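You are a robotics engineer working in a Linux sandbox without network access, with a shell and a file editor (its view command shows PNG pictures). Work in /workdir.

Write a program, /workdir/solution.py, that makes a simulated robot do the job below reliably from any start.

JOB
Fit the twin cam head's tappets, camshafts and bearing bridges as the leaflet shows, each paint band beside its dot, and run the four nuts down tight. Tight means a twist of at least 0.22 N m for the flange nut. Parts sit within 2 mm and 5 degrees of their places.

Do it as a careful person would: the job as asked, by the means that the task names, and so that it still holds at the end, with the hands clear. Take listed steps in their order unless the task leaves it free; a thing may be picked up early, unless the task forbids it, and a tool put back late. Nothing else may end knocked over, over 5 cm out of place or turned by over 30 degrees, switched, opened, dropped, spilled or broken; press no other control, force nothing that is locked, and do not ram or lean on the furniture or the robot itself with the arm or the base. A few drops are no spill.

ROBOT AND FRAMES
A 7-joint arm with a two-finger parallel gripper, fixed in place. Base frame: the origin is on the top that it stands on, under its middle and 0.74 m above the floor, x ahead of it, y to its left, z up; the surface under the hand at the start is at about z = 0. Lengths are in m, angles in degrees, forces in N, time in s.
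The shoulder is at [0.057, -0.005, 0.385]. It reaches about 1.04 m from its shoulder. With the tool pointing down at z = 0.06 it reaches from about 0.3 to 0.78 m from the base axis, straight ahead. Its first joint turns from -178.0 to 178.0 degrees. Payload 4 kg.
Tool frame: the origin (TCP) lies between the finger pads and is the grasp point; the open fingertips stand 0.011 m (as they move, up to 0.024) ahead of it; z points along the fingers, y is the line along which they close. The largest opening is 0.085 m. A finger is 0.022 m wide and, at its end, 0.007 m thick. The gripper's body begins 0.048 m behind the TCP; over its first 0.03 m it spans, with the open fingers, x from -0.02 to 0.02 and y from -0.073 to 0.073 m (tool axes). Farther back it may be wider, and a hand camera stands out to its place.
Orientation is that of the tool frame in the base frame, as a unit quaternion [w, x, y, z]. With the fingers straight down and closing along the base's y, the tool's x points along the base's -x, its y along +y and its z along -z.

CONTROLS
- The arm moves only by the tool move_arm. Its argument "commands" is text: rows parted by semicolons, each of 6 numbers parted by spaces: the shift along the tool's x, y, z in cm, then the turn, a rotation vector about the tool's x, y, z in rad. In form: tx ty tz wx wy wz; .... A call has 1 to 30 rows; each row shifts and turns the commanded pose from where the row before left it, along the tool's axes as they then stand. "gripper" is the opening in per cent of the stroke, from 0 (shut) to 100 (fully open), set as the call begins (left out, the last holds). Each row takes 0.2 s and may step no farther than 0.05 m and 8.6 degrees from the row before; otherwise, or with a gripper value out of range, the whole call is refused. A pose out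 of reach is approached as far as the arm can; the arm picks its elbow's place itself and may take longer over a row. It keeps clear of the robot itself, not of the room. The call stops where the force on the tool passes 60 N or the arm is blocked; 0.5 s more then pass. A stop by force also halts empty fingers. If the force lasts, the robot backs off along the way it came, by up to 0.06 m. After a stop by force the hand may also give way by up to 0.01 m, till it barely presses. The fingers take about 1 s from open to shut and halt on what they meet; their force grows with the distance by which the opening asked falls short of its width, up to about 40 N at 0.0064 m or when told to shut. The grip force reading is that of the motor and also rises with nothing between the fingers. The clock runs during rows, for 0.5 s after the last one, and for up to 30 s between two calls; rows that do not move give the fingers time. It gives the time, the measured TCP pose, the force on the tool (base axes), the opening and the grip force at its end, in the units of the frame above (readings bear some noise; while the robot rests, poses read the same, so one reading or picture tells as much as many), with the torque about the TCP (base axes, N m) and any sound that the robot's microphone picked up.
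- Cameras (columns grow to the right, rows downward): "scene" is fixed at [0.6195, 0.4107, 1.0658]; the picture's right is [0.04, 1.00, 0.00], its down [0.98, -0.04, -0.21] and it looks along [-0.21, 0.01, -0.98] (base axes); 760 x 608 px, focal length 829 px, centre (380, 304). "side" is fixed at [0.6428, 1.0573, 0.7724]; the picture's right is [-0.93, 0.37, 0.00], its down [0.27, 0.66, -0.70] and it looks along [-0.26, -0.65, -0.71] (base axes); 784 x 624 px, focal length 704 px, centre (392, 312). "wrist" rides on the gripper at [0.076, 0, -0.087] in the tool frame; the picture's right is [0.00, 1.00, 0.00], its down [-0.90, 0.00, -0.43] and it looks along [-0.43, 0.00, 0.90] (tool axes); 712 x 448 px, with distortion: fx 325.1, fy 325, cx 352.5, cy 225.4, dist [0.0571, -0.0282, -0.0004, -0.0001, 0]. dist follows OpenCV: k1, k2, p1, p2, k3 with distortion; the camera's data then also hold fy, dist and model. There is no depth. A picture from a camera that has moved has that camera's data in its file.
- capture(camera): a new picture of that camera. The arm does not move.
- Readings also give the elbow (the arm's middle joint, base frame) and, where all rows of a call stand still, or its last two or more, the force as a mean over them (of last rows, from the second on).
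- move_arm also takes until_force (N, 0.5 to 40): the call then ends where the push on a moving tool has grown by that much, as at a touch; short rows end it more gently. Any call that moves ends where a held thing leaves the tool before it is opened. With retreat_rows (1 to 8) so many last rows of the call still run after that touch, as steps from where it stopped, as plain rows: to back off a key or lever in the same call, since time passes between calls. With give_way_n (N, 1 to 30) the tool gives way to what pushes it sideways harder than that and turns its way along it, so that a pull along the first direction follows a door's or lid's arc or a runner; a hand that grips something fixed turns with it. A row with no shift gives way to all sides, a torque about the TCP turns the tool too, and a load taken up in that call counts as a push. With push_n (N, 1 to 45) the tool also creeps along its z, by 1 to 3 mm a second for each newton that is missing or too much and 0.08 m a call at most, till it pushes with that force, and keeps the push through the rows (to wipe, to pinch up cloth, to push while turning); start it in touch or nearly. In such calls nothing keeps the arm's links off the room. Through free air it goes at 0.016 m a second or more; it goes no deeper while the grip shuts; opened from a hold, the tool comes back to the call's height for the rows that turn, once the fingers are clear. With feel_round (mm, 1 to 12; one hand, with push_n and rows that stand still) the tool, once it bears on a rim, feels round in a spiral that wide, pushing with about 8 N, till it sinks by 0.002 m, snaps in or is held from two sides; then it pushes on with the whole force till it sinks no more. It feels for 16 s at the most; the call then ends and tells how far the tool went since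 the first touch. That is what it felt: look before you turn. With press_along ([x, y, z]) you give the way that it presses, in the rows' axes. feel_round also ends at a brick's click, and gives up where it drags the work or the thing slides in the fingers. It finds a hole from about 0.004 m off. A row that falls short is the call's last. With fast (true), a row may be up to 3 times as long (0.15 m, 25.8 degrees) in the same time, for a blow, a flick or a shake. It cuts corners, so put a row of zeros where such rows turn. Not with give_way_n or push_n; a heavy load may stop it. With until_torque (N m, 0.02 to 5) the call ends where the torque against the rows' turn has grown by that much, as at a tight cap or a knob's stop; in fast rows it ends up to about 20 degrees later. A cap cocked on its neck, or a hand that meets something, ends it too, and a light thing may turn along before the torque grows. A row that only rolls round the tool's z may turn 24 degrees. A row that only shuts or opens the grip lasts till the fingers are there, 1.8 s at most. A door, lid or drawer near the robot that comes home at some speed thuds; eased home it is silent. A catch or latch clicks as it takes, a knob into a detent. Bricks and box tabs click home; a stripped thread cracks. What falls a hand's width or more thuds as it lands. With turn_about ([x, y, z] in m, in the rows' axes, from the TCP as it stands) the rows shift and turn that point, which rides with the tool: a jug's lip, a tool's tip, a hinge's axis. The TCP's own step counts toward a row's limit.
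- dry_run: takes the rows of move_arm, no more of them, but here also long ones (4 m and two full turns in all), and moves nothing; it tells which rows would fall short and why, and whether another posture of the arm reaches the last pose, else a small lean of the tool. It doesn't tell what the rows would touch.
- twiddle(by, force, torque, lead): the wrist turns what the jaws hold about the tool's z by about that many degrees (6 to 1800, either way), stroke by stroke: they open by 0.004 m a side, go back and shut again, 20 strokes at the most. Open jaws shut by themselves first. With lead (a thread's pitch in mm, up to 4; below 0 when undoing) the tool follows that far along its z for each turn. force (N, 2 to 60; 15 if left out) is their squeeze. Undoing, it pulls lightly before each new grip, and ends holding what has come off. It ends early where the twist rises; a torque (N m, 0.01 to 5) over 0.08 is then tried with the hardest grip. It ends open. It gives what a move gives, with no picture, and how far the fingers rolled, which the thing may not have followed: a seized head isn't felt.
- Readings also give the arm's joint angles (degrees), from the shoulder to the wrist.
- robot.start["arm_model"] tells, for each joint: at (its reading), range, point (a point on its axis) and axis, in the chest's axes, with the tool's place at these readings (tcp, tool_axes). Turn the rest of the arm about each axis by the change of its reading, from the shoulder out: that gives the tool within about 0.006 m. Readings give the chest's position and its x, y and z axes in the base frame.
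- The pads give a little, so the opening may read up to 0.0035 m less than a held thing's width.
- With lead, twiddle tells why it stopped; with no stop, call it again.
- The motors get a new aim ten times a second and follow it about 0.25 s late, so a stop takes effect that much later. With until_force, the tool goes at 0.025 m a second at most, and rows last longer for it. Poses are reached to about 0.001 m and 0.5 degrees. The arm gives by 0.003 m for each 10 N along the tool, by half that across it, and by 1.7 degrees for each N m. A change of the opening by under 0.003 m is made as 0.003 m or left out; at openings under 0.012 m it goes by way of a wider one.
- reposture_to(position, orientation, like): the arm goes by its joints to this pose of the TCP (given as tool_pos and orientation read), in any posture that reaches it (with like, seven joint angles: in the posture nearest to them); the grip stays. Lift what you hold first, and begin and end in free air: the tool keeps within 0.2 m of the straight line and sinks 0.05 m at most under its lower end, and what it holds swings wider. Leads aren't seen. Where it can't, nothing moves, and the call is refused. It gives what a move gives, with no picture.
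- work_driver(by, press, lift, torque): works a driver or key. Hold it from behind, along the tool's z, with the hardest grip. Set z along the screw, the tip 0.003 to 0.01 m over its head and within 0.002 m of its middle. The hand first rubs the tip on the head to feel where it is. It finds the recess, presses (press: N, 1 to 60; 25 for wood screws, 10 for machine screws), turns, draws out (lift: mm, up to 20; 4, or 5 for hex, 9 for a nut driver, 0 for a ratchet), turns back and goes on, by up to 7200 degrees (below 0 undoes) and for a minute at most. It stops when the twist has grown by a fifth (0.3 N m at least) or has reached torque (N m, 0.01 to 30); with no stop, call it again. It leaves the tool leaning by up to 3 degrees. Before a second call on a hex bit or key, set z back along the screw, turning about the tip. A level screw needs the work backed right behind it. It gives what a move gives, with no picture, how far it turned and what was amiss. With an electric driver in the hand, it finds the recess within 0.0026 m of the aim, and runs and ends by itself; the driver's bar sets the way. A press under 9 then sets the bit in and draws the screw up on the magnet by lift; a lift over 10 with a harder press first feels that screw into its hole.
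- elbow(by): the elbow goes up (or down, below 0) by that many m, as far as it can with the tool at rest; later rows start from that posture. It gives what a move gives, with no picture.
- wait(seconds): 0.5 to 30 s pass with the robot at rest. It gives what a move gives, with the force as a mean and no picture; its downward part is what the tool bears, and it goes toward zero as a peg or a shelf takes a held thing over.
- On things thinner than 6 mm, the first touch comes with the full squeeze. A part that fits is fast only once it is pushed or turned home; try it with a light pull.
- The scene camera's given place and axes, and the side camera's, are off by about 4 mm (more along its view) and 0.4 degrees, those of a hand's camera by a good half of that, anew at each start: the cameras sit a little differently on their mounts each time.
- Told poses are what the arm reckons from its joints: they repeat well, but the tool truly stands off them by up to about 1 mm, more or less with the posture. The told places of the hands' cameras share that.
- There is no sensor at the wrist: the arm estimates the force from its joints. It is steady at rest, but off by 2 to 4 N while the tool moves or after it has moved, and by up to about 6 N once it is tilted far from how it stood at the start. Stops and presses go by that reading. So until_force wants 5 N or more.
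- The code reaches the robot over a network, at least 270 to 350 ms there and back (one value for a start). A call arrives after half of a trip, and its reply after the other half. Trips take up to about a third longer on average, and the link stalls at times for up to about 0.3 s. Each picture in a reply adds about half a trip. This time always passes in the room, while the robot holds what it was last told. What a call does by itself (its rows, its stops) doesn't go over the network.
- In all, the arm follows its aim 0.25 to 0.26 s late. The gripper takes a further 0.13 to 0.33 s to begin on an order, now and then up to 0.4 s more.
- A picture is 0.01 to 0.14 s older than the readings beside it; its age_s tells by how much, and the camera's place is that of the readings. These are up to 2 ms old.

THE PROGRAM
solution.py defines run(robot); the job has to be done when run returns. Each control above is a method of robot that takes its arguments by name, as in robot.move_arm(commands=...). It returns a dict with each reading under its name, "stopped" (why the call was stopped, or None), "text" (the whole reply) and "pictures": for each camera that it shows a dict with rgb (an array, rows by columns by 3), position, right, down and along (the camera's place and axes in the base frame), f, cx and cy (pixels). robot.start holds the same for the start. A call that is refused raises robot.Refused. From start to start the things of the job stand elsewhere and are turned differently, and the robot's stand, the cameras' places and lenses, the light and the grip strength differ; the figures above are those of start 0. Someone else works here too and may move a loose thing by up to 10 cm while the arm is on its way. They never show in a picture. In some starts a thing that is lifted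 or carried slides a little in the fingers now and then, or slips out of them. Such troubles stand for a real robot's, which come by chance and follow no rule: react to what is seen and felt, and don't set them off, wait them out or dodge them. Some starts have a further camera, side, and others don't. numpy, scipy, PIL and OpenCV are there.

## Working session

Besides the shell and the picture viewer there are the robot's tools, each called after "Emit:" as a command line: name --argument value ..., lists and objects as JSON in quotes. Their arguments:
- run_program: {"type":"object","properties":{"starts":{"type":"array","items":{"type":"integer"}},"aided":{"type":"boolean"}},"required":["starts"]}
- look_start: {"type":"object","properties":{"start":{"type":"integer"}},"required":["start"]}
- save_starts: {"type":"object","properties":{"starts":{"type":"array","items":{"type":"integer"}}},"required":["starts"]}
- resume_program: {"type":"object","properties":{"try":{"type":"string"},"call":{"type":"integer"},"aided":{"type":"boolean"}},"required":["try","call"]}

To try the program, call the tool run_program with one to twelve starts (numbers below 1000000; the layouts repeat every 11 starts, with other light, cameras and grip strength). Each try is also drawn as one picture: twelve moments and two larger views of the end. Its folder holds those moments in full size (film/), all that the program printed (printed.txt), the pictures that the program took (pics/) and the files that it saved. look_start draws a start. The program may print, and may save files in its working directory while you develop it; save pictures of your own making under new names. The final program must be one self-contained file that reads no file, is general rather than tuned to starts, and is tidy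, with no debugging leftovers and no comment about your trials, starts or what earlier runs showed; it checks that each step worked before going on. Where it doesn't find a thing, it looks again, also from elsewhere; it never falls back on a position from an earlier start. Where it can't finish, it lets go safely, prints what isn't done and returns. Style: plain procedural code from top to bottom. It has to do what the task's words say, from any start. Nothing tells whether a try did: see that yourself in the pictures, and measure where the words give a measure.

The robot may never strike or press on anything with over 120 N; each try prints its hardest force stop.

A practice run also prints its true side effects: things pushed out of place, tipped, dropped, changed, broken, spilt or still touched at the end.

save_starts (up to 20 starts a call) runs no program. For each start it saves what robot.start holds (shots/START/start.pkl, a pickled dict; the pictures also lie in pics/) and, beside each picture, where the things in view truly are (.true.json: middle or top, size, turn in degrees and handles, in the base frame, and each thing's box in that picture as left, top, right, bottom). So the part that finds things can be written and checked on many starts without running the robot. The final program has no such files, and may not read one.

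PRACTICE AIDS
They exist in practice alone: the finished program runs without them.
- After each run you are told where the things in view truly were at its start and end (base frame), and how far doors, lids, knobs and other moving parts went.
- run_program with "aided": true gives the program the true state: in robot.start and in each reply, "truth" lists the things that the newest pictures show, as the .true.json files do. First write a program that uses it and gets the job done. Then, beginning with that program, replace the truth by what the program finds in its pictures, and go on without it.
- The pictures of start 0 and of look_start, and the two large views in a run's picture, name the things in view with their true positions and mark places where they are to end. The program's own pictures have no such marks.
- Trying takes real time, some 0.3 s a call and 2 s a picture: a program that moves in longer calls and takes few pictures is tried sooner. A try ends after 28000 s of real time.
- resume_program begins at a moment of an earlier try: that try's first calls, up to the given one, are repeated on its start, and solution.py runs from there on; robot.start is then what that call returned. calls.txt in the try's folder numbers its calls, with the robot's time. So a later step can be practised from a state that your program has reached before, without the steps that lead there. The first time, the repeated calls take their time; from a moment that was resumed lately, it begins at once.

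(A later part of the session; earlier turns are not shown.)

View /workdir/w/a.png

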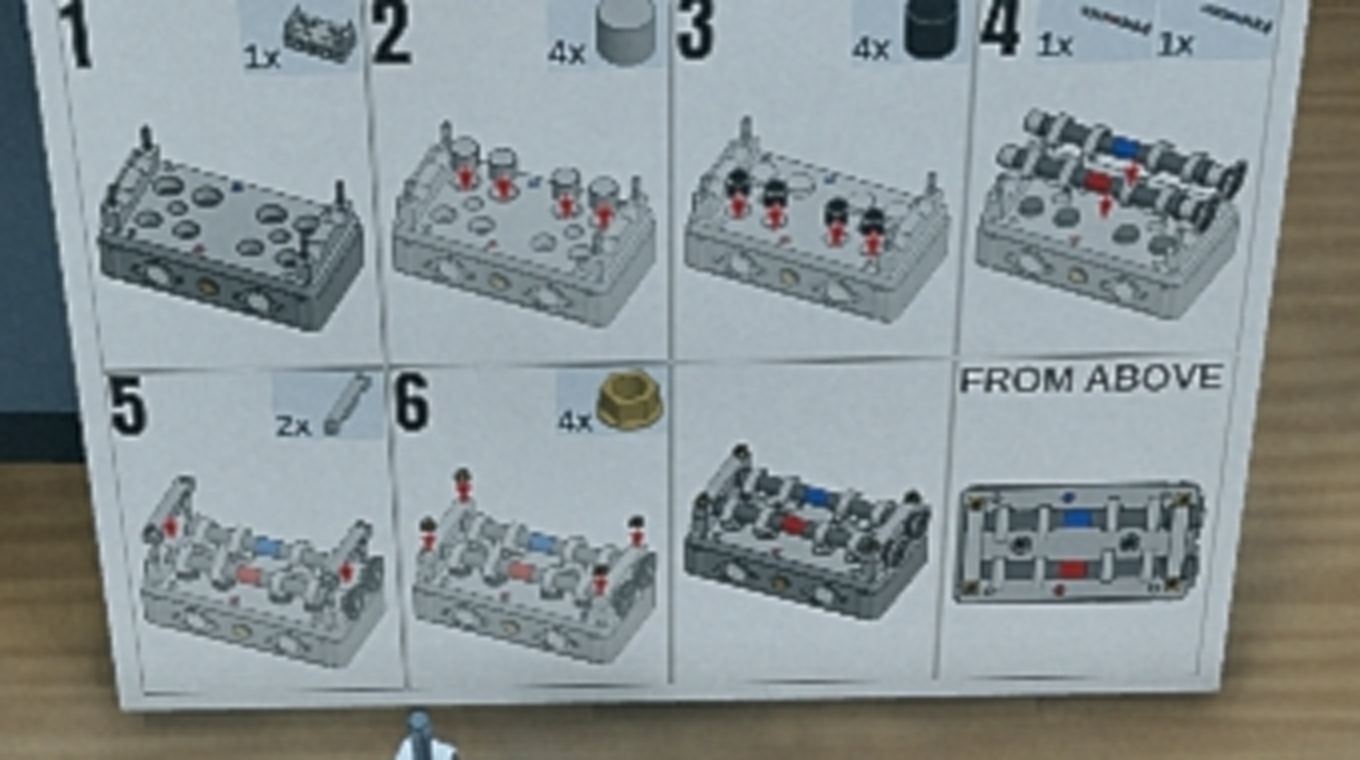

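View /workdir/w/b.png

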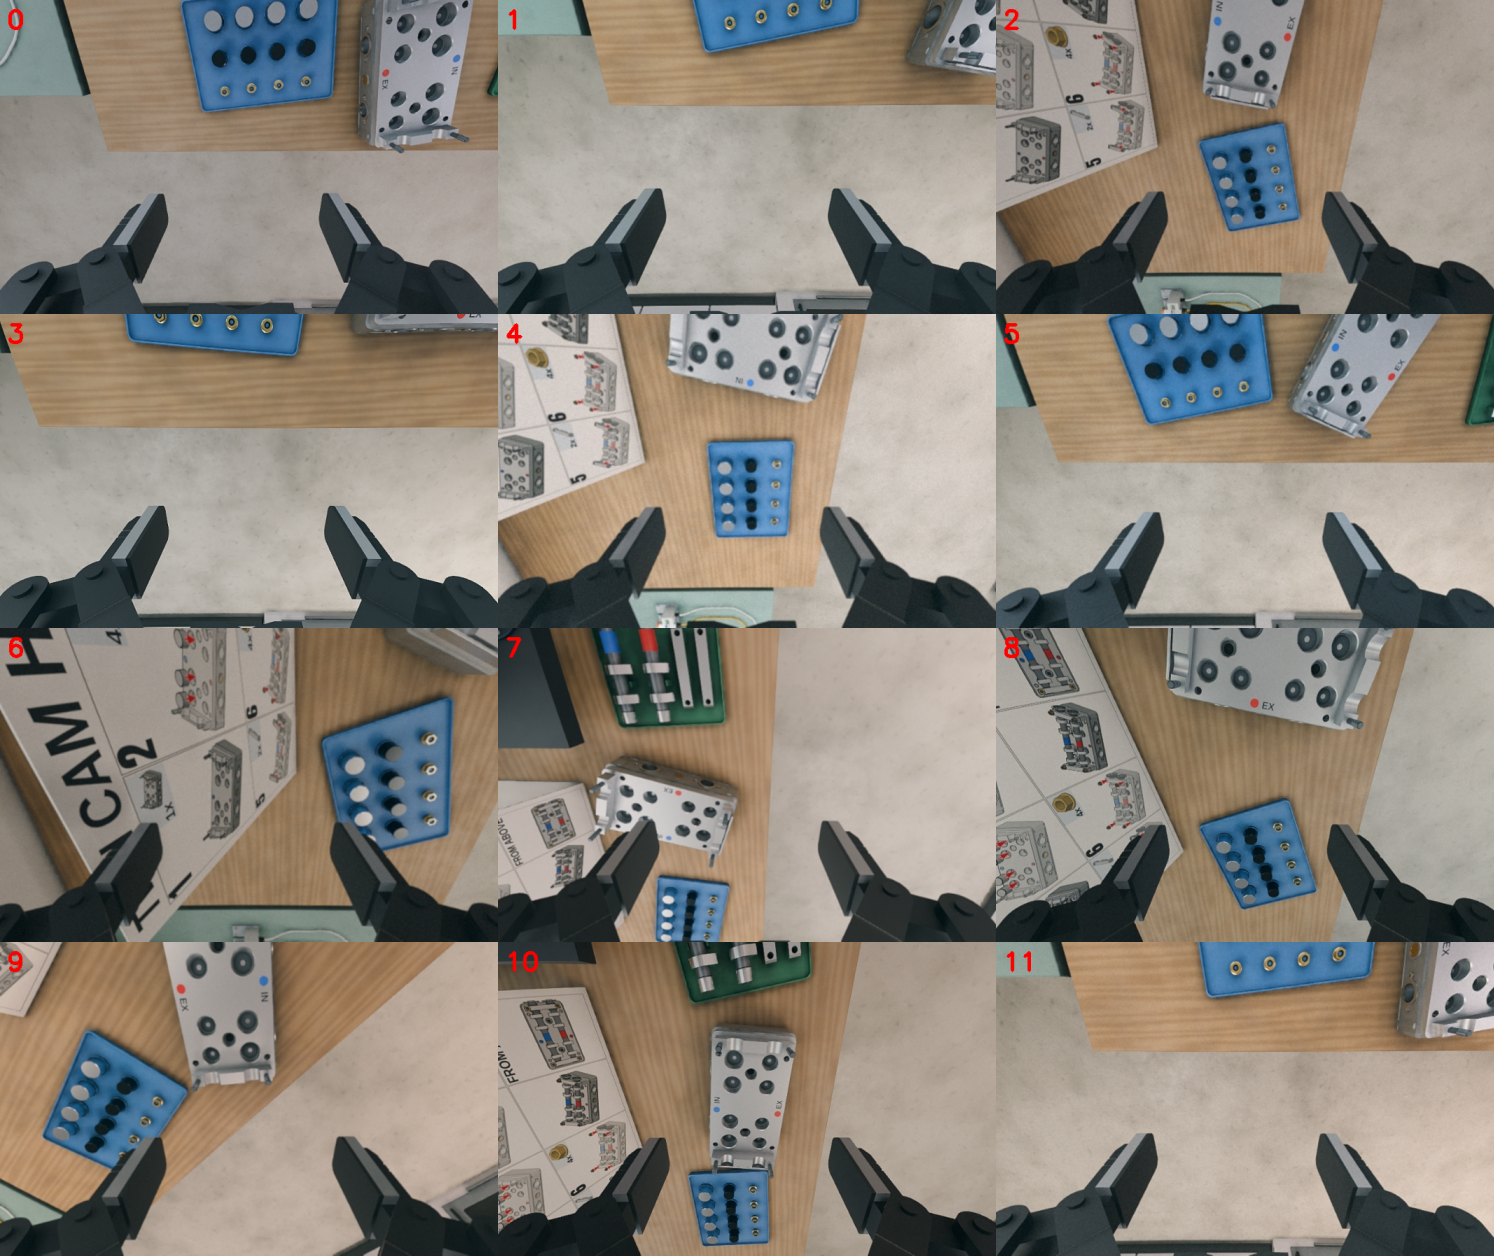

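```bash
cd /workdir; python3 -c "
import pickle,numpy as np
np.set_printoptions(precision=4,suppress=True,linewidth=200)
for s in range(20):
    d=pickle.load(open(f'shots/{s}/start.pkl','rb'))
    m=d['arm_model'];P=np.array(m['point'])
    print(s,d['chest position'],np.array(d['chest axes'])[0],P[0],P[1],np.linalg.norm(P[3]-P[1]).round(4),np.linalg.norm(P[5]-P[3]).round(4),np.linalg.norm(np.array(m['tcp'])-P[5]).round(4),m['at'])
    w=d['pictures']['wrist'];print('   ',w['f'],w['fy'],w['cx'],w['cy'],w['dist'], w['position']-np.array(d['tool_pos']),w['along'])
"

```

```text
0 [-0.0, 0.0, 0.3848] [1. 0. 0.] [ 0.06    0.     -0.1283] [ 0.0571 -0.0045  0.    ] 0.4208 0.3144 0.3095 [-32.54, 31.53, -70.83, 96.12, 30.8, 74.68, 135.85]
    325.1 325.0 352.5 225.4 [ 0.0571 -0.0282 -0.0004 -0.0001  0.    ] [-0.076  -0.0004  0.0856] [ 0.4328  0.0005 -0.9015]
1 [-0.0001, -0.0001, 0.3848] [1. 0. 0.] [ 0.06    0.     -0.1283] [ 0.0578 -0.0049  0.    ] 0.4209 0.3144 0.3095 [-24.02, 36.11, -53.4, 81.41, 29.07, 76.85, 149.42]
    325.1 325.0 352.5 225.4 [ 0.0571 -0.0282 -0.0004 -0.0001  0.    ] [-0.0756 -0.0005  0.0863] [ 0.4296  0.0002 -0.9031]
2 [0.0001, -0.0, 0.3848] [1.     0.0004 0.    ] [ 0.06    0.     -0.1283] [ 0.0627 -0.0046  0.    ] 0.4208 0.3144 0.3095 [30.45, 28.0, -10.27, 79.44, 5.04, 72.98, 139.01]
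    325.1 325.0 352.5 225.4 [ 0.0571 -0.0282 -0.0004 -0.0001  0.    ] [-0.0749 -0.0002  0.0856] [ 0.4308 -0.0011 -0.9025]
3 [-0.0, 0.0, 0.3848] [1. 0. 0.] [ 0.06    0.     -0.1283] [ 0.0577 -0.0048  0.    ] 0.4209 0.3145 0.3095 [-25.65, 40.85, -58.51, 85.64, 35.57, 73.43, 143.25]
    325.1 325.0 352.5 225.4 [ 0.0571 -0.0282 -0.0004 -0.0001  0.    ] [-0.075  -0.0007  0.0855] [ 0.432   0.0004 -0.9018]
4 [-0.0001, 0.0, 0.3848] [1. 0. 0.] [ 0.06    0.     -0.1283] [ 0.063  -0.0044  0.    ] 0.4208 0.3144 0.3095 [34.38, 27.34, -8.67, 78.25, 4.11, 74.69, 136.8]
    325.1 325.0 352.5 225.4 [ 0.0571 -0.0282 -0.0004 -0.0001  0.    ] [-0.076   0.0006  0.0858] [ 0.4293  0.0012 -0.9032]
5 [-0.0001, 0.0, 0.3846] [1. 0. 0.] [ 0.06    0.     -0.1283] [ 0.0581 -0.005   0.    ] 0.4208 0.3144 0.3095 [-20.2, 20.73, -46.82, 94.46, 15.78, 71.68, 150.21]
    325.1 325.0 352.5 225.4 [ 0.0571 -0.0282 -0.0004 -0.0001  0.    ] [-0.0751  0.0004  0.0858] [ 0.4307 -0.0001 -0.9025]
6 [-0.0, -0.0001, 0.3847] [1.     0.0004 0.    ] [ 0.06    0.     -0.1283] [ 0.0594 -0.0053  0.    ] 0.4208 0.3144 0.3095 [-6.76, 40.87, -39.35, 83.03, 27.05, 65.72, 143.1]
    325.1 325.0 352.5 225.4 [ 0.0571 -0.0282 -0.0004 -0.0001  0.    ] [-0.0751 -0.0003  0.0857] [ 0.43   -0.0003 -0.9028]
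7 [-0.0, 0.0, 0.3849] [1.     0.0004 0.    ] [ 0.06    0.     -0.1283] [ 0.0653 -0.0009  0.    ] 0.4207 0.3145 0.3095 [80.36, 24.81, -6.36, 87.65, 2.89, 67.71, 92.79]
    325.1 325.0 352.5 225.4 [ 0.0571 -0.0282 -0.0004 -0.0001  0.    ] [-0.0753  0.0009  0.0859] [ 0.4297 -0.     -0.903 ]
8 [0.0002, 0.0, 0.3849] [1.     0.0004 0.    ] [ 0.06    0.     -0.1283] [ 0.0635 -0.0041  0.    ] 0.4208 0.3144 0.3095 [40.05, 21.17, -8.09, 104.88, 3.71, 54.21, 130.33]
    325.1 325.0 352.5 225.4 [ 0.0571 -0.0282 -0.0004 -0.0001  0.    ] [-0.0758  0.0007  0.0861] [ 0.4314 -0.0007 -0.9021]
9 [-0.0, -0.0, 0.385] [ 1.     -0.0002  0.    ] [ 0.06    0.     -0.1283] [ 0.0574 -0.0047  0.    ] 0.4208 0.3143 0.3095 [-28.95, 41.27, -57.89, 86.72, 35.98, 71.96, 146.25]
    325.1 325.0 352.5 225.4 [ 0.0571 -0.0282 -0.0004 -0.0001  0.    ] [-0.0756  0.0005  0.086 ] [ 0.4321  0.0018 -0.9018]
10 [-0.0, 0.0, 0.3847] [1.     0.0004 0.    ] [ 0.06    0.     -0.1283] [ 0.0648 -0.0024  0.    ] 0.4209 0.3144 0.3095 [64.05, 22.08, -4.91, 96.24, 2.08, 61.75, 110.45]
    325.1 325.0 352.5 225.4 [ 0.0571 -0.0282 -0.0004 -0.0001  0.    ] [-0.076   0.0005  0.0858] [ 0.4304 -0.0007 -0.9027]
11 [0.0001, 0.0, 0.3848] [1. 0. 0.] [ 0.06    0.     -0.1283] [ 0.0576 -0.0048  0.    ] 0.4208 0.3144 0.3095 [-26.55, 42.84, -62.63, 83.58, 38.29, 76.79, 141.71]
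    325.1 325.0 352.5 225.4 [ 0.0571 -0.0282 -0.0004 -0.0001  0.    ] [-0.0757 -0.0009  0.086 ] [ 0.431   0.0014 -0.9024]
12 [0.0001, 0.0001, 0.3848] [1. 0. 0.] [ 0.06    0.     -0.1283] [ 0.0624 -0.0048  0.    ] 0.4208 0.3144 0.3095 [26.54, 26.12, -13.84, 79.57, 6.27, 75.05, 139.36]
    325.1 325.0 352.5 225.4 [ 0.0571 -0.0282 -0.0004 -0.0001  0.    ] [-0.0761  0.0002  0.0863] [ 0.43   -0.001  -0.9028]
13 [0.0001, -0.0002, 0.3849] [1.     0.0004 0.    ] [ 0.06    0.     -0.1283] [ 0.0639 -0.0037  0.    ] 0.4208 0.3144 0.3095 [46.53, 30.21, -7.58, 80.44, 4.02, 69.48, 125.52]
    325.1 325.0 352.5 225.4 [ 0.0571 -0.0282 -0.0004 -0.0001  0.    ] [-0.076   0.0004  0.0858] [ 0.4316  0.0012 -0.902 ]
14 [0.0, -0.0001, 0.3849] [1. 0. 0.] [ 0.06    0.     -0.1283] [ 0.0584 -0.0051  0.    ] 0.4208 0.3144 0.3095 [-17.87, 22.91, -53.0, 94.39, 19.07, 72.22, 141.13]
    325.1 325.0 352.5 225.4 [ 0.0571 -0.0282 -0.0004 -0.0001  0.    ] [-0.0765  0.0006  0.0852] [ 0.4302  0.0004 -0.9027]
15 [-0.0, -0.0001, 0.385] [1.     0.0004 0.    ] [ 0.06    0.     -0.1283] [ 0.0616 -0.0051  0.    ] 0.4208 0.3144 0.3095 [17.04, 36.24, -23.33, 83.22, 15.15, 63.67, 137.01]
    325.1 325.0 352.5 225.4 [ 0.0571 -0.0282 -0.0004 -0.0001  0.    ] [-0.0752 -0.0005  0.0858] [ 0.432  -0.0003 -0.9019]
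16 [0.0001, 0.0, 0.3849] [1. 0. 0.] [ 0.06    0.     -0.1283] [ 0.0615 -0.0052  0.    ] 0.4208 0.3144 0.3095 [15.99, 41.51, 46.22, 81.42, -30.56, 70.02, -146.58]
    325.1 325.0 352.5 225.4 [ 0.0571 -0.0282 -0.0004 -0.0001  0.    ] [-0.0755 -0.0004  0.086 ] [ 0.4294 -0.0014 -0.9031]
17 [-0.0, -0.0002, 0.3848] [1. 0. 0.] [ 0.06    0.     -0.1283] [ 0.0598 -0.0054  0.    ] 0.4208 0.3145 0.3095 [-2.57, 24.41, -37.66, 105.85, 17.77, 55.7, 137.25]
    325.1 325.0 352.5 225.4 [ 0.0571 -0.0282 -0.0004 -0.0001  0.    ] [-0.0759 -0.0007  0.0858] [ 0.4311  0.0007 -0.9023]
18 [-0.0001, -0.0001, 0.3849] [1. 0. 0.] [ 0.06    0.     -0.1283] [ 0.0624 -0.0048  0.    ] 0.4208 0.3144 0.3095 [26.03, 31.99, 49.97, 84.62, -24.83, 74.9, -153.92]
    325.1 325.0 352.5 225.4 [ 0.0571 -0.0282 -0.0004 -0.0001  0.    ] [-0.0755  0.0005  0.0859] [ 0.4318 -0.0019 -0.9019]
19 [-0.0, -0.0001, 0.3846] [1.     0.0004 0.    ] [ 0.06    0.     -0.1283] [ 0.0614 -0.0052  0.    ] 0.4208 0.3144 0.3095 [14.58, 26.85, -25.19, 96.1, 12.87, 59.96, 136.1]
    325.1 325.0 352.5 225.4 [ 0.0571 -0.0282 -0.0004 -0.0001  0.    ] [-0.0757 -0.0004  0.086 ] [ 0.4303 -0.0006 -0.9027]
```

```bash
mkdir -p /workdir/dev && cd /workdir && cat > dev/base0.py <<'EOF'
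import numpy as np, cv2, pickle
from scipy.spatial.transform import Rotation as Rot
np.set_printoptions(precision=4, suppress=True, linewidth=200)
S = {}
def q2R(q): return Rot.from_quat([q[1], q[2], q[3], q[0]]).as_matrix()
def down(yaw, tilt=0.0):
    """yaw: heading of tool x (camera side) in deg"""
    c, s = np.cos(np.radians(yaw)), np.sin(np.radians(yaw))
    R = np.array([[c, s, 0], [s, -c, 0], [0, 0, -1.0]])
    return R @ Rot.from_rotvec([0, np.radians(tilt), 0]).as_matrix()
def note(r, tag=''):
    S['r'] = r
    if 'tool_pos' in r:
        S['p'] = np.array(r['tool_pos']); S['R'] = q2R(r['orientation'])
    print(tag, '|', r['text'].replace('\n', ' ; '), '| pics', list(r.get('pictures', {})), 'stopped', r['stopped'], flush=True)
    return r
def rows_to(p0, R0, p1, R1, step=0.04, turn=8.0):
    rv = Rot.from_matrix(R0.T @ R1).as_rotvec()
    n = max(1, int(np.ceil(np.linalg.norm(p1 - p0) / step)), int(np.ceil(np.degrees(np.linalg.norm(rv)) / turn)))
    out = []
    for i in range(n):
        R = R0 @ Rot.from_rotvec(rv * i / n).as_matrix()
        t = R.T @ (p1 - p0) / n * 100
        out.append(' '.join('%.4f' % v for v in t) + ' ' + ' '.join('%.5f' % v for v in rv / n))
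    return out
def go(p, R=None, step=0.04, tag='go', **kw):
    robot = S['robot']
    p = np.array(p, float); R = S['R'] if R is None else R
    rows = rows_to(S['p'], S['R'], p, R, step)
    while rows:
        r = note(robot.move_arm(commands='; '.join(rows[:30]), **kw), tag)
        rows = rows[30:]
    print('    err mm', (S['p'] - p) * 1000, 'deg', np.degrees(Rot.from_matrix(R.T @ S['R']).as_rotvec()))
    return r
def snap(name, cam='wrist'):
    r = S['robot'].capture(camera=cam)
    pic = dict(r['pictures'][cam]); pic['p'] = S['p']; pic['R'] = S['R']; pic['truth'] = r.get('truth')
    pickle.dump(pic, open(name + '.pkl', 'wb'))
    cv2.imwrite(name + '.png', pic['rgb'][:, :, ::-1])
    return pic
def begin(robot):
    S['robot'] = robot; note(robot.start, 'start')
EOF
cat > dev/e1.py <<'EOF'
def run(robot):
    begin(robot)
    print(robot.start.keys())
    print(robot.start.get('truth'))
    hc = np.array([0.41, 0.368, 0])
    go([0.46, 0.368, 0.25], down(180)); p = snap('h0')
    print({k: v for k, v in p.items() if k != 'rgb'})
    go([0.46, 0.368, 0.15], down(180)); snap('h1')
    go([0.52, 0.38, 0.15], down(180)); snap('h2')
    go([0.38, 0.36, 0.15], down(180)); snap('h3')
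    go([0.41, 0.368, 0.15], down(101)); snap('h4')
    go([0.48, 0.38, 0.14], down(101)); snap('h5')
    go([0.34, 0.355, 0.14], down(101)); snap('h6')
    go([0.41, 0.368, 0.2], down(180))
    go([0.40, 0.66, 0.2], down(180)); snap('g0')
    go([0.35, 0.62, 0.12], down(180)); snap('g1')
    go([0.35, 0.62, 0.2], down(180))
    go([0.42, 0.12, 0.2], down(180)); snap('b0')
    go([0.42, 0.12, 0.08], down(180)); snap('b1')
    go([0.44, 0.104, 0.05], down(180)); snap('b2')
    go([0.44, 0.104, 0.2], down(180))
EOF
cat dev/base0.py dev/e1.py > solution.py
```

```text
(no output)
```

Emit:
run_program --starts '[0]' --aided true

```text
start 0: the program ran to its end; ended at 39 s after 27 calls; force stops 0; side effects: none; picture: runs/003_start0/film.png
truly, at the start (base frame, m): twin cam head middle [0.41, 0.368, 0.058], turned 11.0 degrees; inlet tappet middle [0.333, 0.043, 0.017], turned 96.0 degrees; inlet tappet middle [0.327, 0.092, 0.017], turned 96.0 degrees; inlet tappet middle [0.322, 0.142, 0.017], turned 96.0 degrees; inlet tappet middle [0.316, 0.192, 0.017], turned 96.0 degrees; inlet camshaft middle [0.302, 0.682, 0.032], turned 89.0 degrees; exhaust tappet middle [0.387, 0.049, 0.017], turned 96.0 degrees; exhaust tappet middle [0.382, 0.098, 0.017], turned 96.0 degrees; exhaust tappet middle [0.376, 0.148, 0.017], turned 96.0 degrees; exhaust tappet middle [0.371, 0.198, 0.017], turned 96.0 degrees; exhaust camshaft middle [0.358, 0.681, 0.032], turned 89.0 degrees; bearing bridge middle [0.397, 0.635, 0.014], turned -1.0 degrees; bearing bridge middle [0.431, 0.634, 0.014], turned -1.0 degrees; flange nut middle [0.442, 0.055, 0.015], turned 96.0 degrees; flange nut middle [0.437, 0.104, 0.015], turned 96.0 degrees; flange nut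 middle [0.431, 0.154, 0.015], turned 96.0 degrees
truly, at the end (base frame, m): twin cam head middle [0.41, 0.368, 0.058], turned 11.0 degrees; inlet tappet middle [0.333, 0.043, 0.017], turned 96.0 degrees; inlet tappet middle [0.327, 0.092, 0.017], turned 96.0 degrees; inlet tappet middle [0.322, 0.142, 0.017], turned 96.0 degrees; inlet tappet middle [0.316, 0.192, 0.017], turned 96.0 degrees; inlet camshaft middle [0.302, 0.682, 0.032], turned 89.0 degrees; exhaust tappet middle [0.387, 0.049, 0.017], turned 96.0 degrees; exhaust tappet middle [0.382, 0.098, 0.017], turned 96.0 degrees; exhaust tappet middle [0.376, 0.148, 0.017], turned 96.0 degrees; exhaust tappet middle [0.371, 0.198, 0.017], turned 96.0 degrees; exhaust camshaft middle [0.358, 0.681, 0.032], turned 89.0 degrees; bearing bridge middle [0.397, 0.635, 0.014], turned -1.0 degrees; bearing bridge middle [0.431, 0.634, 0.014], turned -1.0 degrees; flange nut middle [0.442, 0.055, 0.015], turned 96.0 degrees; flange nut middle [0.437, 0.104, 0.015], turned 96.0 degrees; flange nut middle [0.431, 0.154, 0.015], turned 96.0 degrees
0.1 ; joint angles: [53.6, 69.0, -45.9, 37.1, 42.3, 83.7, 101.0] ; elbow: [0.2981, 0.311, 0.5398] ; joints allow a turn about the tool's z of: [290.0, -80.0] ; chest position: [-0.0, 0.0, 0.3848] ; chest axes: [[1.0, 0.0, 0.0], [0.0, 1.0, 0.0], [0.0, 0.0, 1.0]] | pics [] stopped None
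    err mm [-0.3  0.2  0.6] deg [-0.1146  0.1146 -0.4584]
go | clock: 32.5 ; tool_pos: [0.4172, 0.119, 0.2007] ; orientation: [0.003, 0.001, 1.0, 0.004] ; wrist_force: [0.3, 1.9, -1.5] ; torque: [-0.13, 0.07, 0.1] ; finger_gap: 0.0852 ; gripper_force: 0.0 ; joint angles: [-20.1, 39.9, -56.7, 115.7, 45.1, 49.0, 117.5] ; elbow: [0.3073, -0.099, 0.7109] ; joints allow a turn about the tool's z of: [360.0, -80.0] ; chest position: [-0.0, 0.0, 0.3848] ; chest axes: [[1.0, 0.0, 0.0], [0.0, 1.0, 0.0], [0.0, 0.0, 1.0]] | pics [] stopped None
    err mm [-2.8 -1.   0.7] deg [-0.4584 -0.3438  0.1146]
go | clock: 34.7 ; tool_pos: [0.4202, 0.119, 0.0794] ; orientation: [-0.002, 0.002, 1.0, -0.003] ; wrist_force: [1.5, 1.8, -1.3] ; torque: [-0.18, 0.29, 0.03] ; finger_gap: 0.0852 ; gripper_force: 0.1 ; joint angles: [-8.6, 52.1, -39.4, 118.6, 63.5, 34.3, 102.5] ; elbow: [0.385, -0.0558, 0.6459] ; joints allow a turn about the tool's z of: [360.0, -80.0] ; chest position: [-0.0, 0.0, 0.3848] ; chest axes: [[1.0, 0.0, 0.0], [0.0, 1.0, 0.0], [0.0, 0.0, 1.0]] | pics [] stopped None
    err mm [ 0.2 -1.  -0.6] deg [0.3438 0.2292 0.2292]
go | clock: 36.4 ; tool_pos: [0.4407, 0.1041, 0.05] ; orientation: [0.0, -0.001, 1.0, 0.001] ; wrist_force: [1.4, 1.4, -1.0] ; torque: [-0.08, 0.11, 0.1] ; finger_gap: 0.0852 ; gripper_force: 0.1 ; joint angles: [-9.7, 56.2, -36.3, 115.9, 67.1, 32.2, 104.1] ; elbow: [0.401, -0.0651, 0.6222] ; joints allow a turn about the tool's z of: [360.0, -80.0] ; chest position: [-0.0, 0.0, 0.3848] ; chest axes: [[1.0, 0.0, 0.0], [0.0, 1.0, 0.0], [0.0, 0.0, 1.0]] | pics [] stopped None
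    err mm [0.7 0.1 0. ] deg [-0.1146  0.     -0.1146]
go | clock: 38.8 ; tool_pos: [0.4391, 0.1047, 0.2009] ; orientation: [0.001, 0.002, 1.0, -0.003] ; wrist_force: [0.5, 2.1, -0.7] ; torque: [-0.27, -0.02, 0.04] ; finger_gap: 0.0852 ; gripper_force: 0.0 ; joint angles: [-21.4, 41.6, -56.2, 112.1, 45.2, 51.7, 121.1] ; elbow: [0.3128, -0.1081, 0.703] ; joints allow a turn about the tool's z of: [360.0, -70.0] ; chest position: [-0.0, 0.0, 0.3848] ; chest axes: [[1.0, 0.0, 0.0], [0.0, 1.0, 0.0], [0.0, 0.0, 1.0]] | pics [] stopped None
    err mm [-0.9  0.7  0.9] deg [ 0.3438 -0.1146  0.2292]
```

```bash
cd /workdir/runs/003_start0; ls . pics film | head -80; cut -c1-420 printed.txt | head -12; grep err printed.txt; head calls.txt | cut -c1-200
```

```text
.:
b0.pkl
b0.png
b1.pkl
b1.png
b2.pkl
b2.png
calls.txt
film
film.png
g0.pkl
g0.png
g1.pkl
g1.png
h0.pkl
h0.png
h1.pkl
h1.png
h2.pkl
h2.png
h3.pkl
h3.png
h4.pkl
h4.png
h5.pkl
h5.png
h6.pkl
h6.png
pics
printed.txt
solution.py

film:
00_0s.png
01_5s.png
02_5s.png
03_13s.png
04_21s.png
05_21s.png
06_27s.png
07_27s.png
08_32s.png
09_39s.png
10_39s.png
11_39s.png

pics:
000_scene.json
000_scene.png
000_side.json
000_side.png
000_wrist.json
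000_wrist.png
002_wrist.json
002_wrist.png
005_wrist.json
005_wrist.png
007_wrist.json
007_wrist.png
009_wrist.json
009_wrist.png
012_wrist.json
012_wrist.png
014_wrist.json
014_wrist.png
016_wrist.json
016_wrist.png
020_wrist.json
020_wrist.png
023_wrist.json
023_wrist.png
027_wrist.json
027_wrist.png
029_wrist.json
029_wrist.png
031_wrist.json
031_wrist.png
start | clock: 0.0 ; tool_pos: [0.4508, 0.0926, 0.3581] ; orientation: [0.001, 0.0, 1.0, 0.001] ; wrist_force: [0.0, 0.0, 0.0] ; torque: [0.0, 0.0, 0.0] ; finger_gap: 0.0852 ; gripper_force: 0.1 ; joint angles: [-32.5, 31.5, -70.8, 96.1, 30.8, 74.7, 135.9] ; elbow: [0.2359, -0.124, 0.7471] ; chest position: [-0.0, 0.0, 0.3848] ; chest axes: [[1.0, 0.0, 0.0], [0.0, 1.0, 0.0], [0.0, 0.0, 1.0]] | pics ['scene', 'wrist',
dict_keys(['stopped', 'text', 'clock', 'tool_pos', 'orientation', 'wrist_force', 'torque', 'finger_gap', 'gripper_force', 'joint angles', 'elbow', 'chest position', 'chest axes', 'truth', 'pictures', 'arm_model'])
[{'name': 'twin cam head', 'centre': [0.41, 0.368, 0.058], 'size': [0.24, 0.13, 0.115], 'yaw': 11.0, 'tilt': 0, 'foot_top_z': [0.0, 0.115]}, {'name': 'inlet tappet', 'centre': [0.333, 0.043, 0.017], 'size': [0.028, 0.028, 0.024], 'yaw': 96.0, 'tilt': 0, 'foot_top_z': [0.005, 0.029]}, {'name': 'inlet tappet', 'centre': [0.327, 0.092, 0.017], 'size': [0.028, 0.028, 0.024], 'yaw': 96.0, 'tilt': 0, 'foot_top_z': [0.005, 
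go | clock: 3.1 ; tool_pos: [0.4606, 0.3677, 0.2504] ; orientation: [0.001, 0.0, 1.0, 0.001] ; wrist_force: [-0.6, 0.6, -1.0] ; torque: [-0.09, -0.21, -0.01] ; finger_gap: 0.0852 ; gripper_force: 0.0 ; joint angles: [16.1, 50.5, -53.1, 77.9, 40.7, 71.2, 108.3] ; elbow: [0.3711, 0.081, 0.6562] ; joints allow a turn about the tool's z of: [350.0, -80.0] ; chest position: [-0.0, 0.0, 0.3848] ; chest axes: [[1.0, 0.0, 0.
    err mm [ 0.6 -0.3  0.4] deg [-0.1146 -0.1146 -0.    ]
{'position': array([0.3846, 0.3667, 0.3362]), 'right': array([-0.0001,  1.    ,  0.0011]), 'down': array([ 0.9017, -0.0004,  0.4323]), 'along': array([ 0.4323,  0.0011, -0.9017]), 'f': 325.1, 'cx': 352.5, 'cy': 225.4, 'fy': 325.0, 'dist': array([ 0.0571, -0.0282, -0.0004, -0.0001,  0.    ]), 'model': 'radial', 'age_s': 0.051, 'p': array([0.4606, 0.3677, 0.2504]), 'R': array([[-1.   , -0.   ,  0.002],
       [ 0.   ,  1.   ,  0.002],
       [-0.002,  0.002, -1.   ]]), 'truth': [{'name': 'twin cam head', 'centre': [0.41, 0.368, 0.058], 'size': [0.24, 0.13, 0.115], 'yaw': 11.0, 'tilt': 0, 'foot_top_z': [0.0, 0.115]}, {'name': 'inlet tappet', 'centre': [0.333, 0.043, 0.017], 'size': [0.028, 0.028, 0.024], 'yaw': 96.0, 'tilt': 0, 'foot_top_z': [0.005, 0.029]}, {'name': 'inlet tappet', 'centre': [0.327, 0.092, 0.017], 'size': [0.028, 0.028, 0.024], 'y
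go | clock: 5.1 ; tool_pos: [0.4599, 0.3681, 0.1497] ; orientation: [-0.001, 0.0, 1.0, -0.001] ; wrist_force: [0.1, -0.8, -1.6] ; torque: [0.12, -0.03, 0.05] ; finger_gap: 0.0852 ; gripper_force: 0.0 ; joint angles: [17.5, 58.2, -48.8, 83.2, 47.3, 60.6, 103.4] ; elbow: [0.401, 0.0989, 0.6099] ; joints allow a turn about the tool's z of: [350.0, -80.0] ; chest position: [-0.0, 0.0, 0.3848] ; chest axes: [[1.0, 0.0, 0.
    err mm [-0.1  0.1 -0.3] deg [ 0.1146  0.1146 -0.    ]
go | clock: 6.9 ; tool_pos: [0.5194, 0.3796, 0.1492] ; orientation: [-0.003, -0.001, 1.0, -0.001] ; wrist_force: [1.1, 0.4, -0.6] ; torque: [0.01, 0.06, -0.03] ; finger_gap: 0.0852 ; gripper_force: 0.1 ; joint angles: [18.2, 63.1, -48.5, 69.7, 46.4, 66.8, 112.1] ; elbow: [0.417, 0.109, 0.5791] ; joints allow a turn about the tool's z of: [350.0, -70.0] ; chest position: [-0.0, 0.0, 0.3848] ; chest axes: [[1.0, 0.0, 0
    err mm [-0.6 -0.4 -0.8] deg [ 0.1146  0.3438 -0.1146]
    err mm [ 0.6 -0.3  0.4] deg [-0.1146 -0.1146 -0.    ]
    err mm [-0.1  0.1 -0.3] deg [ 0.1146  0.1146 -0.    ]
    err mm [-0.6 -0.4 -0.8] deg [ 0.1146  0.3438 -0.1146]
    err mm [-0.8 -0.4  0. ] deg [-0.     -0.573   0.1146]
    err mm [ 0.9  0.9 -0.1] deg [ 0.3225  0.0311 -0.1955]
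    err mm [-0.2  0.1 -0.8] deg [-0.0155  0.1613  0.127 ]
    err mm [-0.6 -0.3  0.4] deg [-0.3381  0.1302  0.127 ]
    err mm [ 0.5 -0.1 -0.4] deg [ 0.      0.1146 -0.    ]
    err mm [ -0.6 -20.5  -1.8] deg [0.     0.     0.1146]
    err mm [ 1.   0.7 -0.3] deg [0.1146 0.1146 0.1146]
    err mm [-0.3  0.2  0.6] deg [-0.1146  0.1146 -0.4584]
    err mm [-2.8 -1.   0.7] deg [-0.4584 -0.3438  0.1146]
    err mm [ 0.2 -1.  -0.6] deg [0.3438 0.2292 0.2292]
    err mm [0.7 0.1 0. ] deg [-0.1146  0.     -0.1146]
    err mm [-0.9  0.7  0.9] deg [ 0.3438 -0.1146  0.2292]
1 3.1 s move_arm
2 3.5 s capture
3 5.1 s move_arm
4 5.5 s capture
5 6.9 s move_arm
6 7.3 s capture
7 9.1 s move_arm
8 9.5 s capture
9 13.3 s move_arm
10 13.6 s capture
```

```bash
cd /workdir; cat > dev/mont.py <<'EOF'
import sys,cv2,numpy as np
# usage: mont.py out cols scale files...
out,cols,sc=sys.argv[1],int(sys.argv[2]),float(sys.argv[3])
ims=[]
for f in sys.argv[4:]:
    crop=None
    if '@' in f: f,c=f.split('@'); crop=list(map(int,c.split(',')))
    im=cv2.imread(f)
    if crop: im=im[crop[1]:crop[3],crop[0]:crop[2]]
    im=cv2.resize(im,None,fx=sc,fy=sc,interpolation=cv2.INTER_CUBIC if sc>1 else cv2.INTER_AREA)
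    cv2.putText(im,f.split('/')[-1][:-4],(4,16),0,.55,(0,255,255),2); ims.append(im)
H=max(i.shape[0] for i in ims);W=max(i.shape[1] for i in ims)
ims=[cv2.copyMakeBorder(i,0,H-i.shape[0],0,W-i.shape[1],0) for i in ims]
while len(ims)%cols: ims.append(np.zeros_like(ims[0]))
cv2.imwrite(out,np.vstack([np.hstack(ims[k:k+cols]) for k in range(0,len(ims),cols)]))
EOF
R=runs/003_start0; python3 dev/mont.py w/a.png 2 1 $R/h{1,2,3,4,5,6}.png; python3 dev/mont.py w/b.png 2 1 $R/{g0,g1,b1,b2}.png
```

```text
(no output)
```

View /workdir/w/a.png

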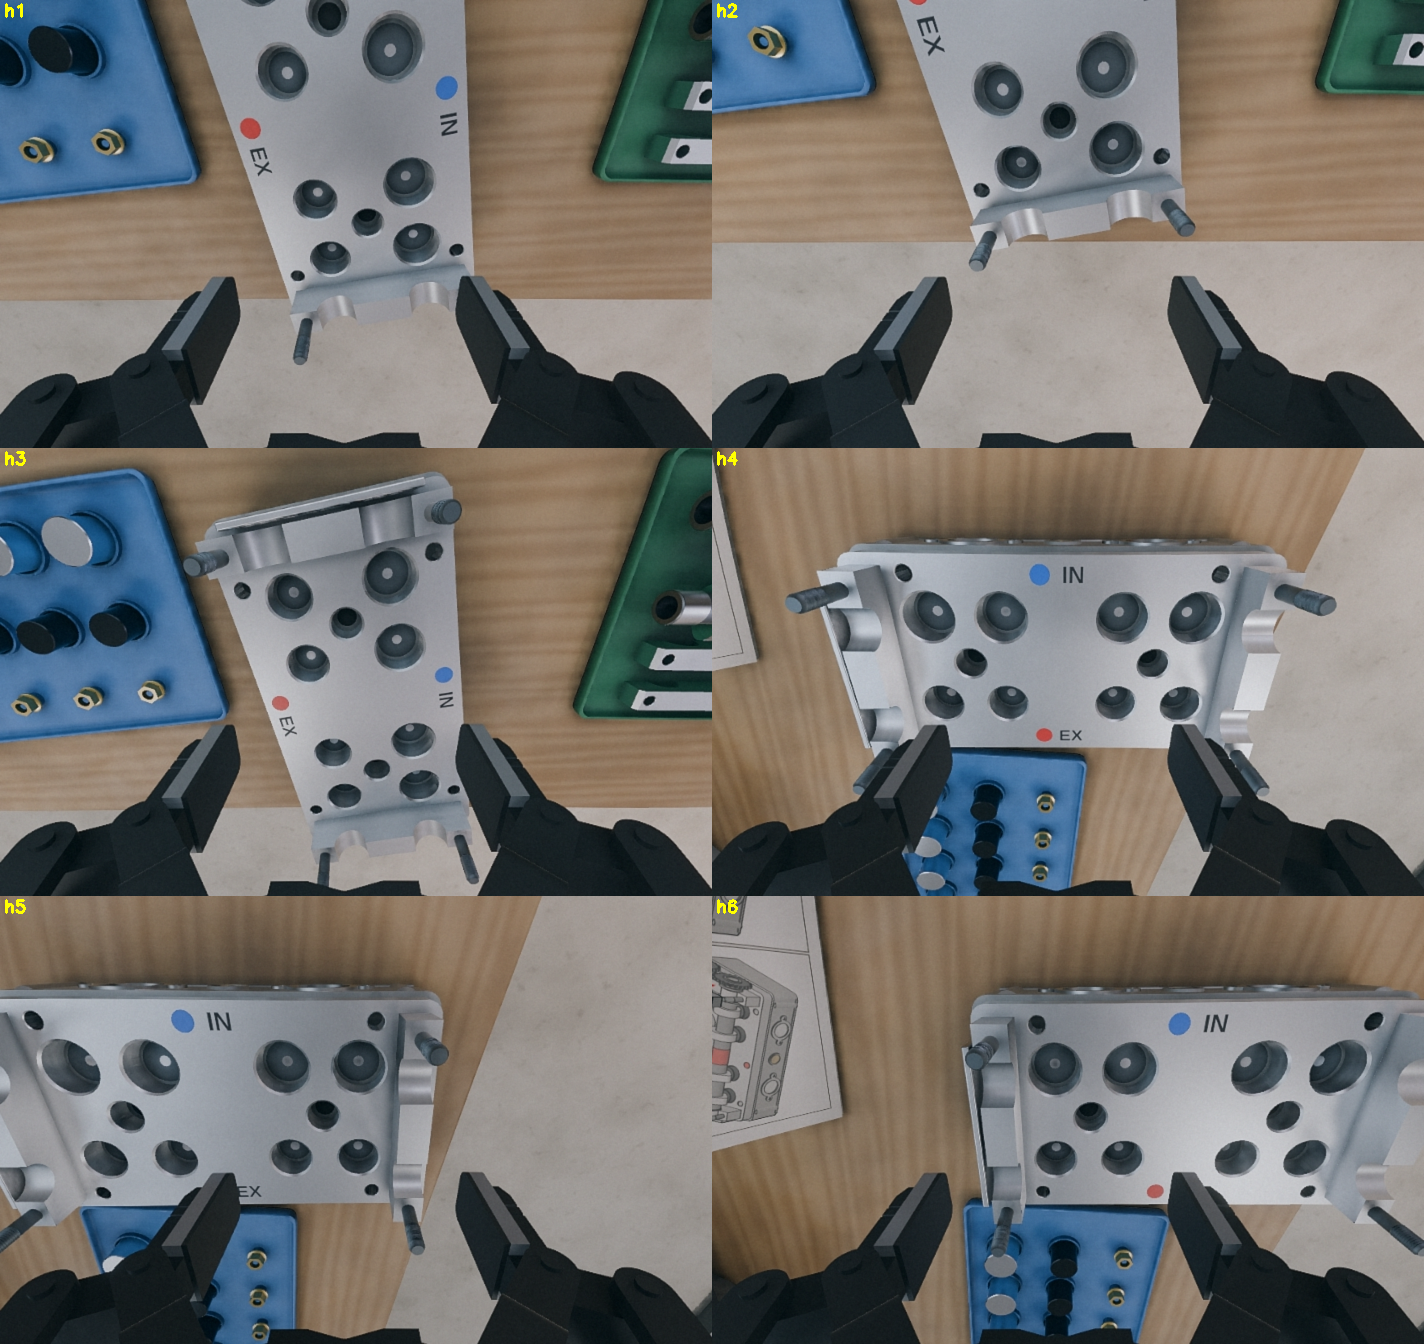

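View /workdir/w/b.png

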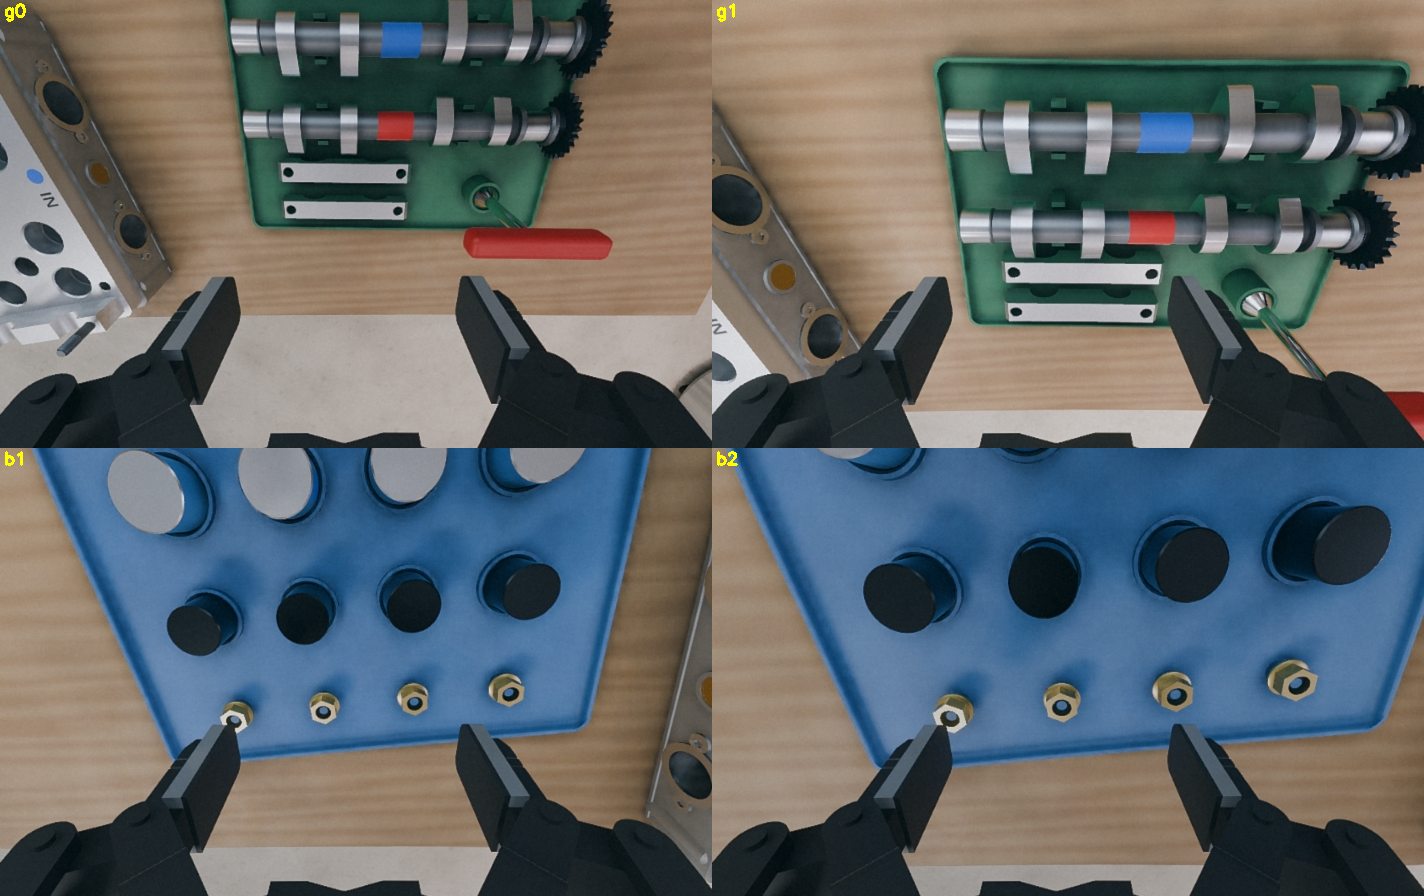

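```bash
cd /workdir; cat > dev/off.py <<'EOF'
import numpy as np, cv2, pickle, json
from scipy.spatial.transform import Rotation as Rot
from scipy.optimize import least_squares
np.set_printoptions(precision=4, suppress=True, linewidth=200)
def load(f): return pickle.load(open(f,'rb'))
def camR(pic):
    M=np.array([pic['right'],pic['down'],pic['along']],float).T
    u,_,v=np.linalg.svd(M); return u@v
def proj(pic,P):
    c=(np.asarray(P,float)-pic['position'])@camR(pic)
    x,y=c[...,0]/c[...,2],c[...,1]/c[...,2]
    k1,k2,p1,p2,k3=pic.get('dist',np.zeros(5))
    r=x*x+y*y; g=1+r*(k1+r*(k2+r*k3))
    xd=x*g+2*p1*x*y+p2*(r+2*x*x); yd=y*g+p1*(r+2*y*y)+2*p2*x*y
    return np.stack([xd*pic['f']+pic['cx'],yd*pic.get('fy',pic['f'])+pic['cy']],-1)
def ray(pic,uv):
    K=np.array([[pic['f'],0,pic['cx']],[0,pic.get('fy',pic['f']),pic['cy']],[0,0,1]])
    n=cv2.undistortPoints(np.array(uv,float).reshape(-1,1,2),K,np.array(pic.get('dist',np.zeros(5)),float)).reshape(-1,2)
    d=np.c_[n,np.ones(len(n))]@camR(pic).T
    return d/np.linalg.norm(d,axis=1)[:,None]
def tri(obs):
    A=np.zeros((3,3));b=np.zeros(3)
    for pic,uv in obs:
        d=ray(pic,uv)[0];M=np.eye(3)-np.outer(d,d);A+=M;b+=M@pic['position']
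    P=np.linalg.solve(A,b)
    return P,[np.round(proj(pic,P)-uv,1) for pic,uv in obs]
def frame(x,y,yaw,z=0):
    T=np.eye(4);T[:3,:3]=Rot.from_euler('z',yaw,degrees=True).as_matrix();T[:3,3]=[x,y,z];return T
def ortho(pic,T,z,xr,yr,res,grid=0,plane='xy'):
    xs=np.arange(xr[0],xr[1],res);ys=np.arange(yr[1],yr[0],-res)
    X,Y=np.meshgrid(xs,ys);Z=np.full_like(X,z)
    P=np.stack({'xy':[X,Y,Z],'xz':[X,Z,Y],'yz':[Z,X,Y]}[plane],-1)@T[:3,:3].T+T[:3,3]
    uv=proj(pic,P).astype(np.float32)
    im=cv2.remap(pic['rgb'],uv[...,0],uv[...,1],cv2.INTER_CUBIC)[:,:,::-1].copy()
    if grid:
        ov=im.copy()
        for g in np.arange(np.ceil(xr[0]/grid),xr[1]/grid)*grid:
            u=int(round((g-xr[0])/res));cv2.line(ov,(u,0),(u,im.shape[0]),(0,255,0),1);cv2.putText(im,'%d'%round(g*1000),(u+1,10),0,.35,(0,255,255),1);cv2.putText(ov,'%d'%round(g*1000),(u+1,10),0,.35,(0,255,255),1)
        for g in np.arange(np.ceil(yr[0]/grid),yr[1]/grid)*grid:
            v=int(round((yr[1]-g)/res));cv2.line(ov,(0,v),(im.shape[1],v),(0,255,0),1);cv2.putText(im,'%d'%round(g*1000),(1,v-1),0,.35,(0,255,255),1);cv2.putText(ov,'%d'%round(g*1000),(1,v-1),0,.35,(0,255,255),1)
        im=cv2.addWeighted(im,.7,ov,.3,0)
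    return im
EOF
cat > w/t1.py <<'EOF'
import sys;sys.path.insert(0,'/workdir/dev')
from off import *
R='runs/003_start0/'
T=frame(.41,.368,11)
obsb=[];obsr=[]
for n in ['h0','h1','h3','h4','h5','h6']:
    p=load(R+n+'.pkl');im=p['rgb'].astype(float)
    for col,obs,loc in (('b',obsb,[-.008,.048,.07]),('r',obsr,[-.008,-.048,.07])):
        uv=proj(p,T[:3,:3]@loc+T[:3,3]);u,v=uv.astype(int)
        w=im[max(v-22,0):v+22,u-22:u+22];s=(w[...,2]-w[...,0])*(1 if col=='b' else -1)
        m=s>s.max()*.6
        n_,l,st,c=cv2.connectedComponentsWithStats(m.astype(np.uint8));k=1+np.argmax(st[1:,4])
        if s.max()>70 and not (n=='h5' and col=='r'): obs.append((p,c[k]+[u-22,max(v-22,0)]))
for o in (obsb,obsr):
    P,e=tri(o);print(T[:3,:3].T@(P-T[:3,3]),e)
z=P[2]
ims=[ortho(load(R+n+'.pkl'),T,z,(-.13,.13),(-.07,.07),.0002,.01) for n in ['h4']]
cv2.imwrite('w/a.png',np.vstack(ims))
EOF
python3 w/t1.py
```

```text
Traceback (most recent call last):
  File "/workdir/w/t1.py", line 12, in <module>
    n_,l,st,c=cv2.connectedComponentsWithStats(m.astype(np.uint8));k=1+np.argmax(st[1:,4])
                                                                       ~~~~~~~~~^^^^^^^^^^
ValueError: attempt to get argmax of an empty sequence
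```

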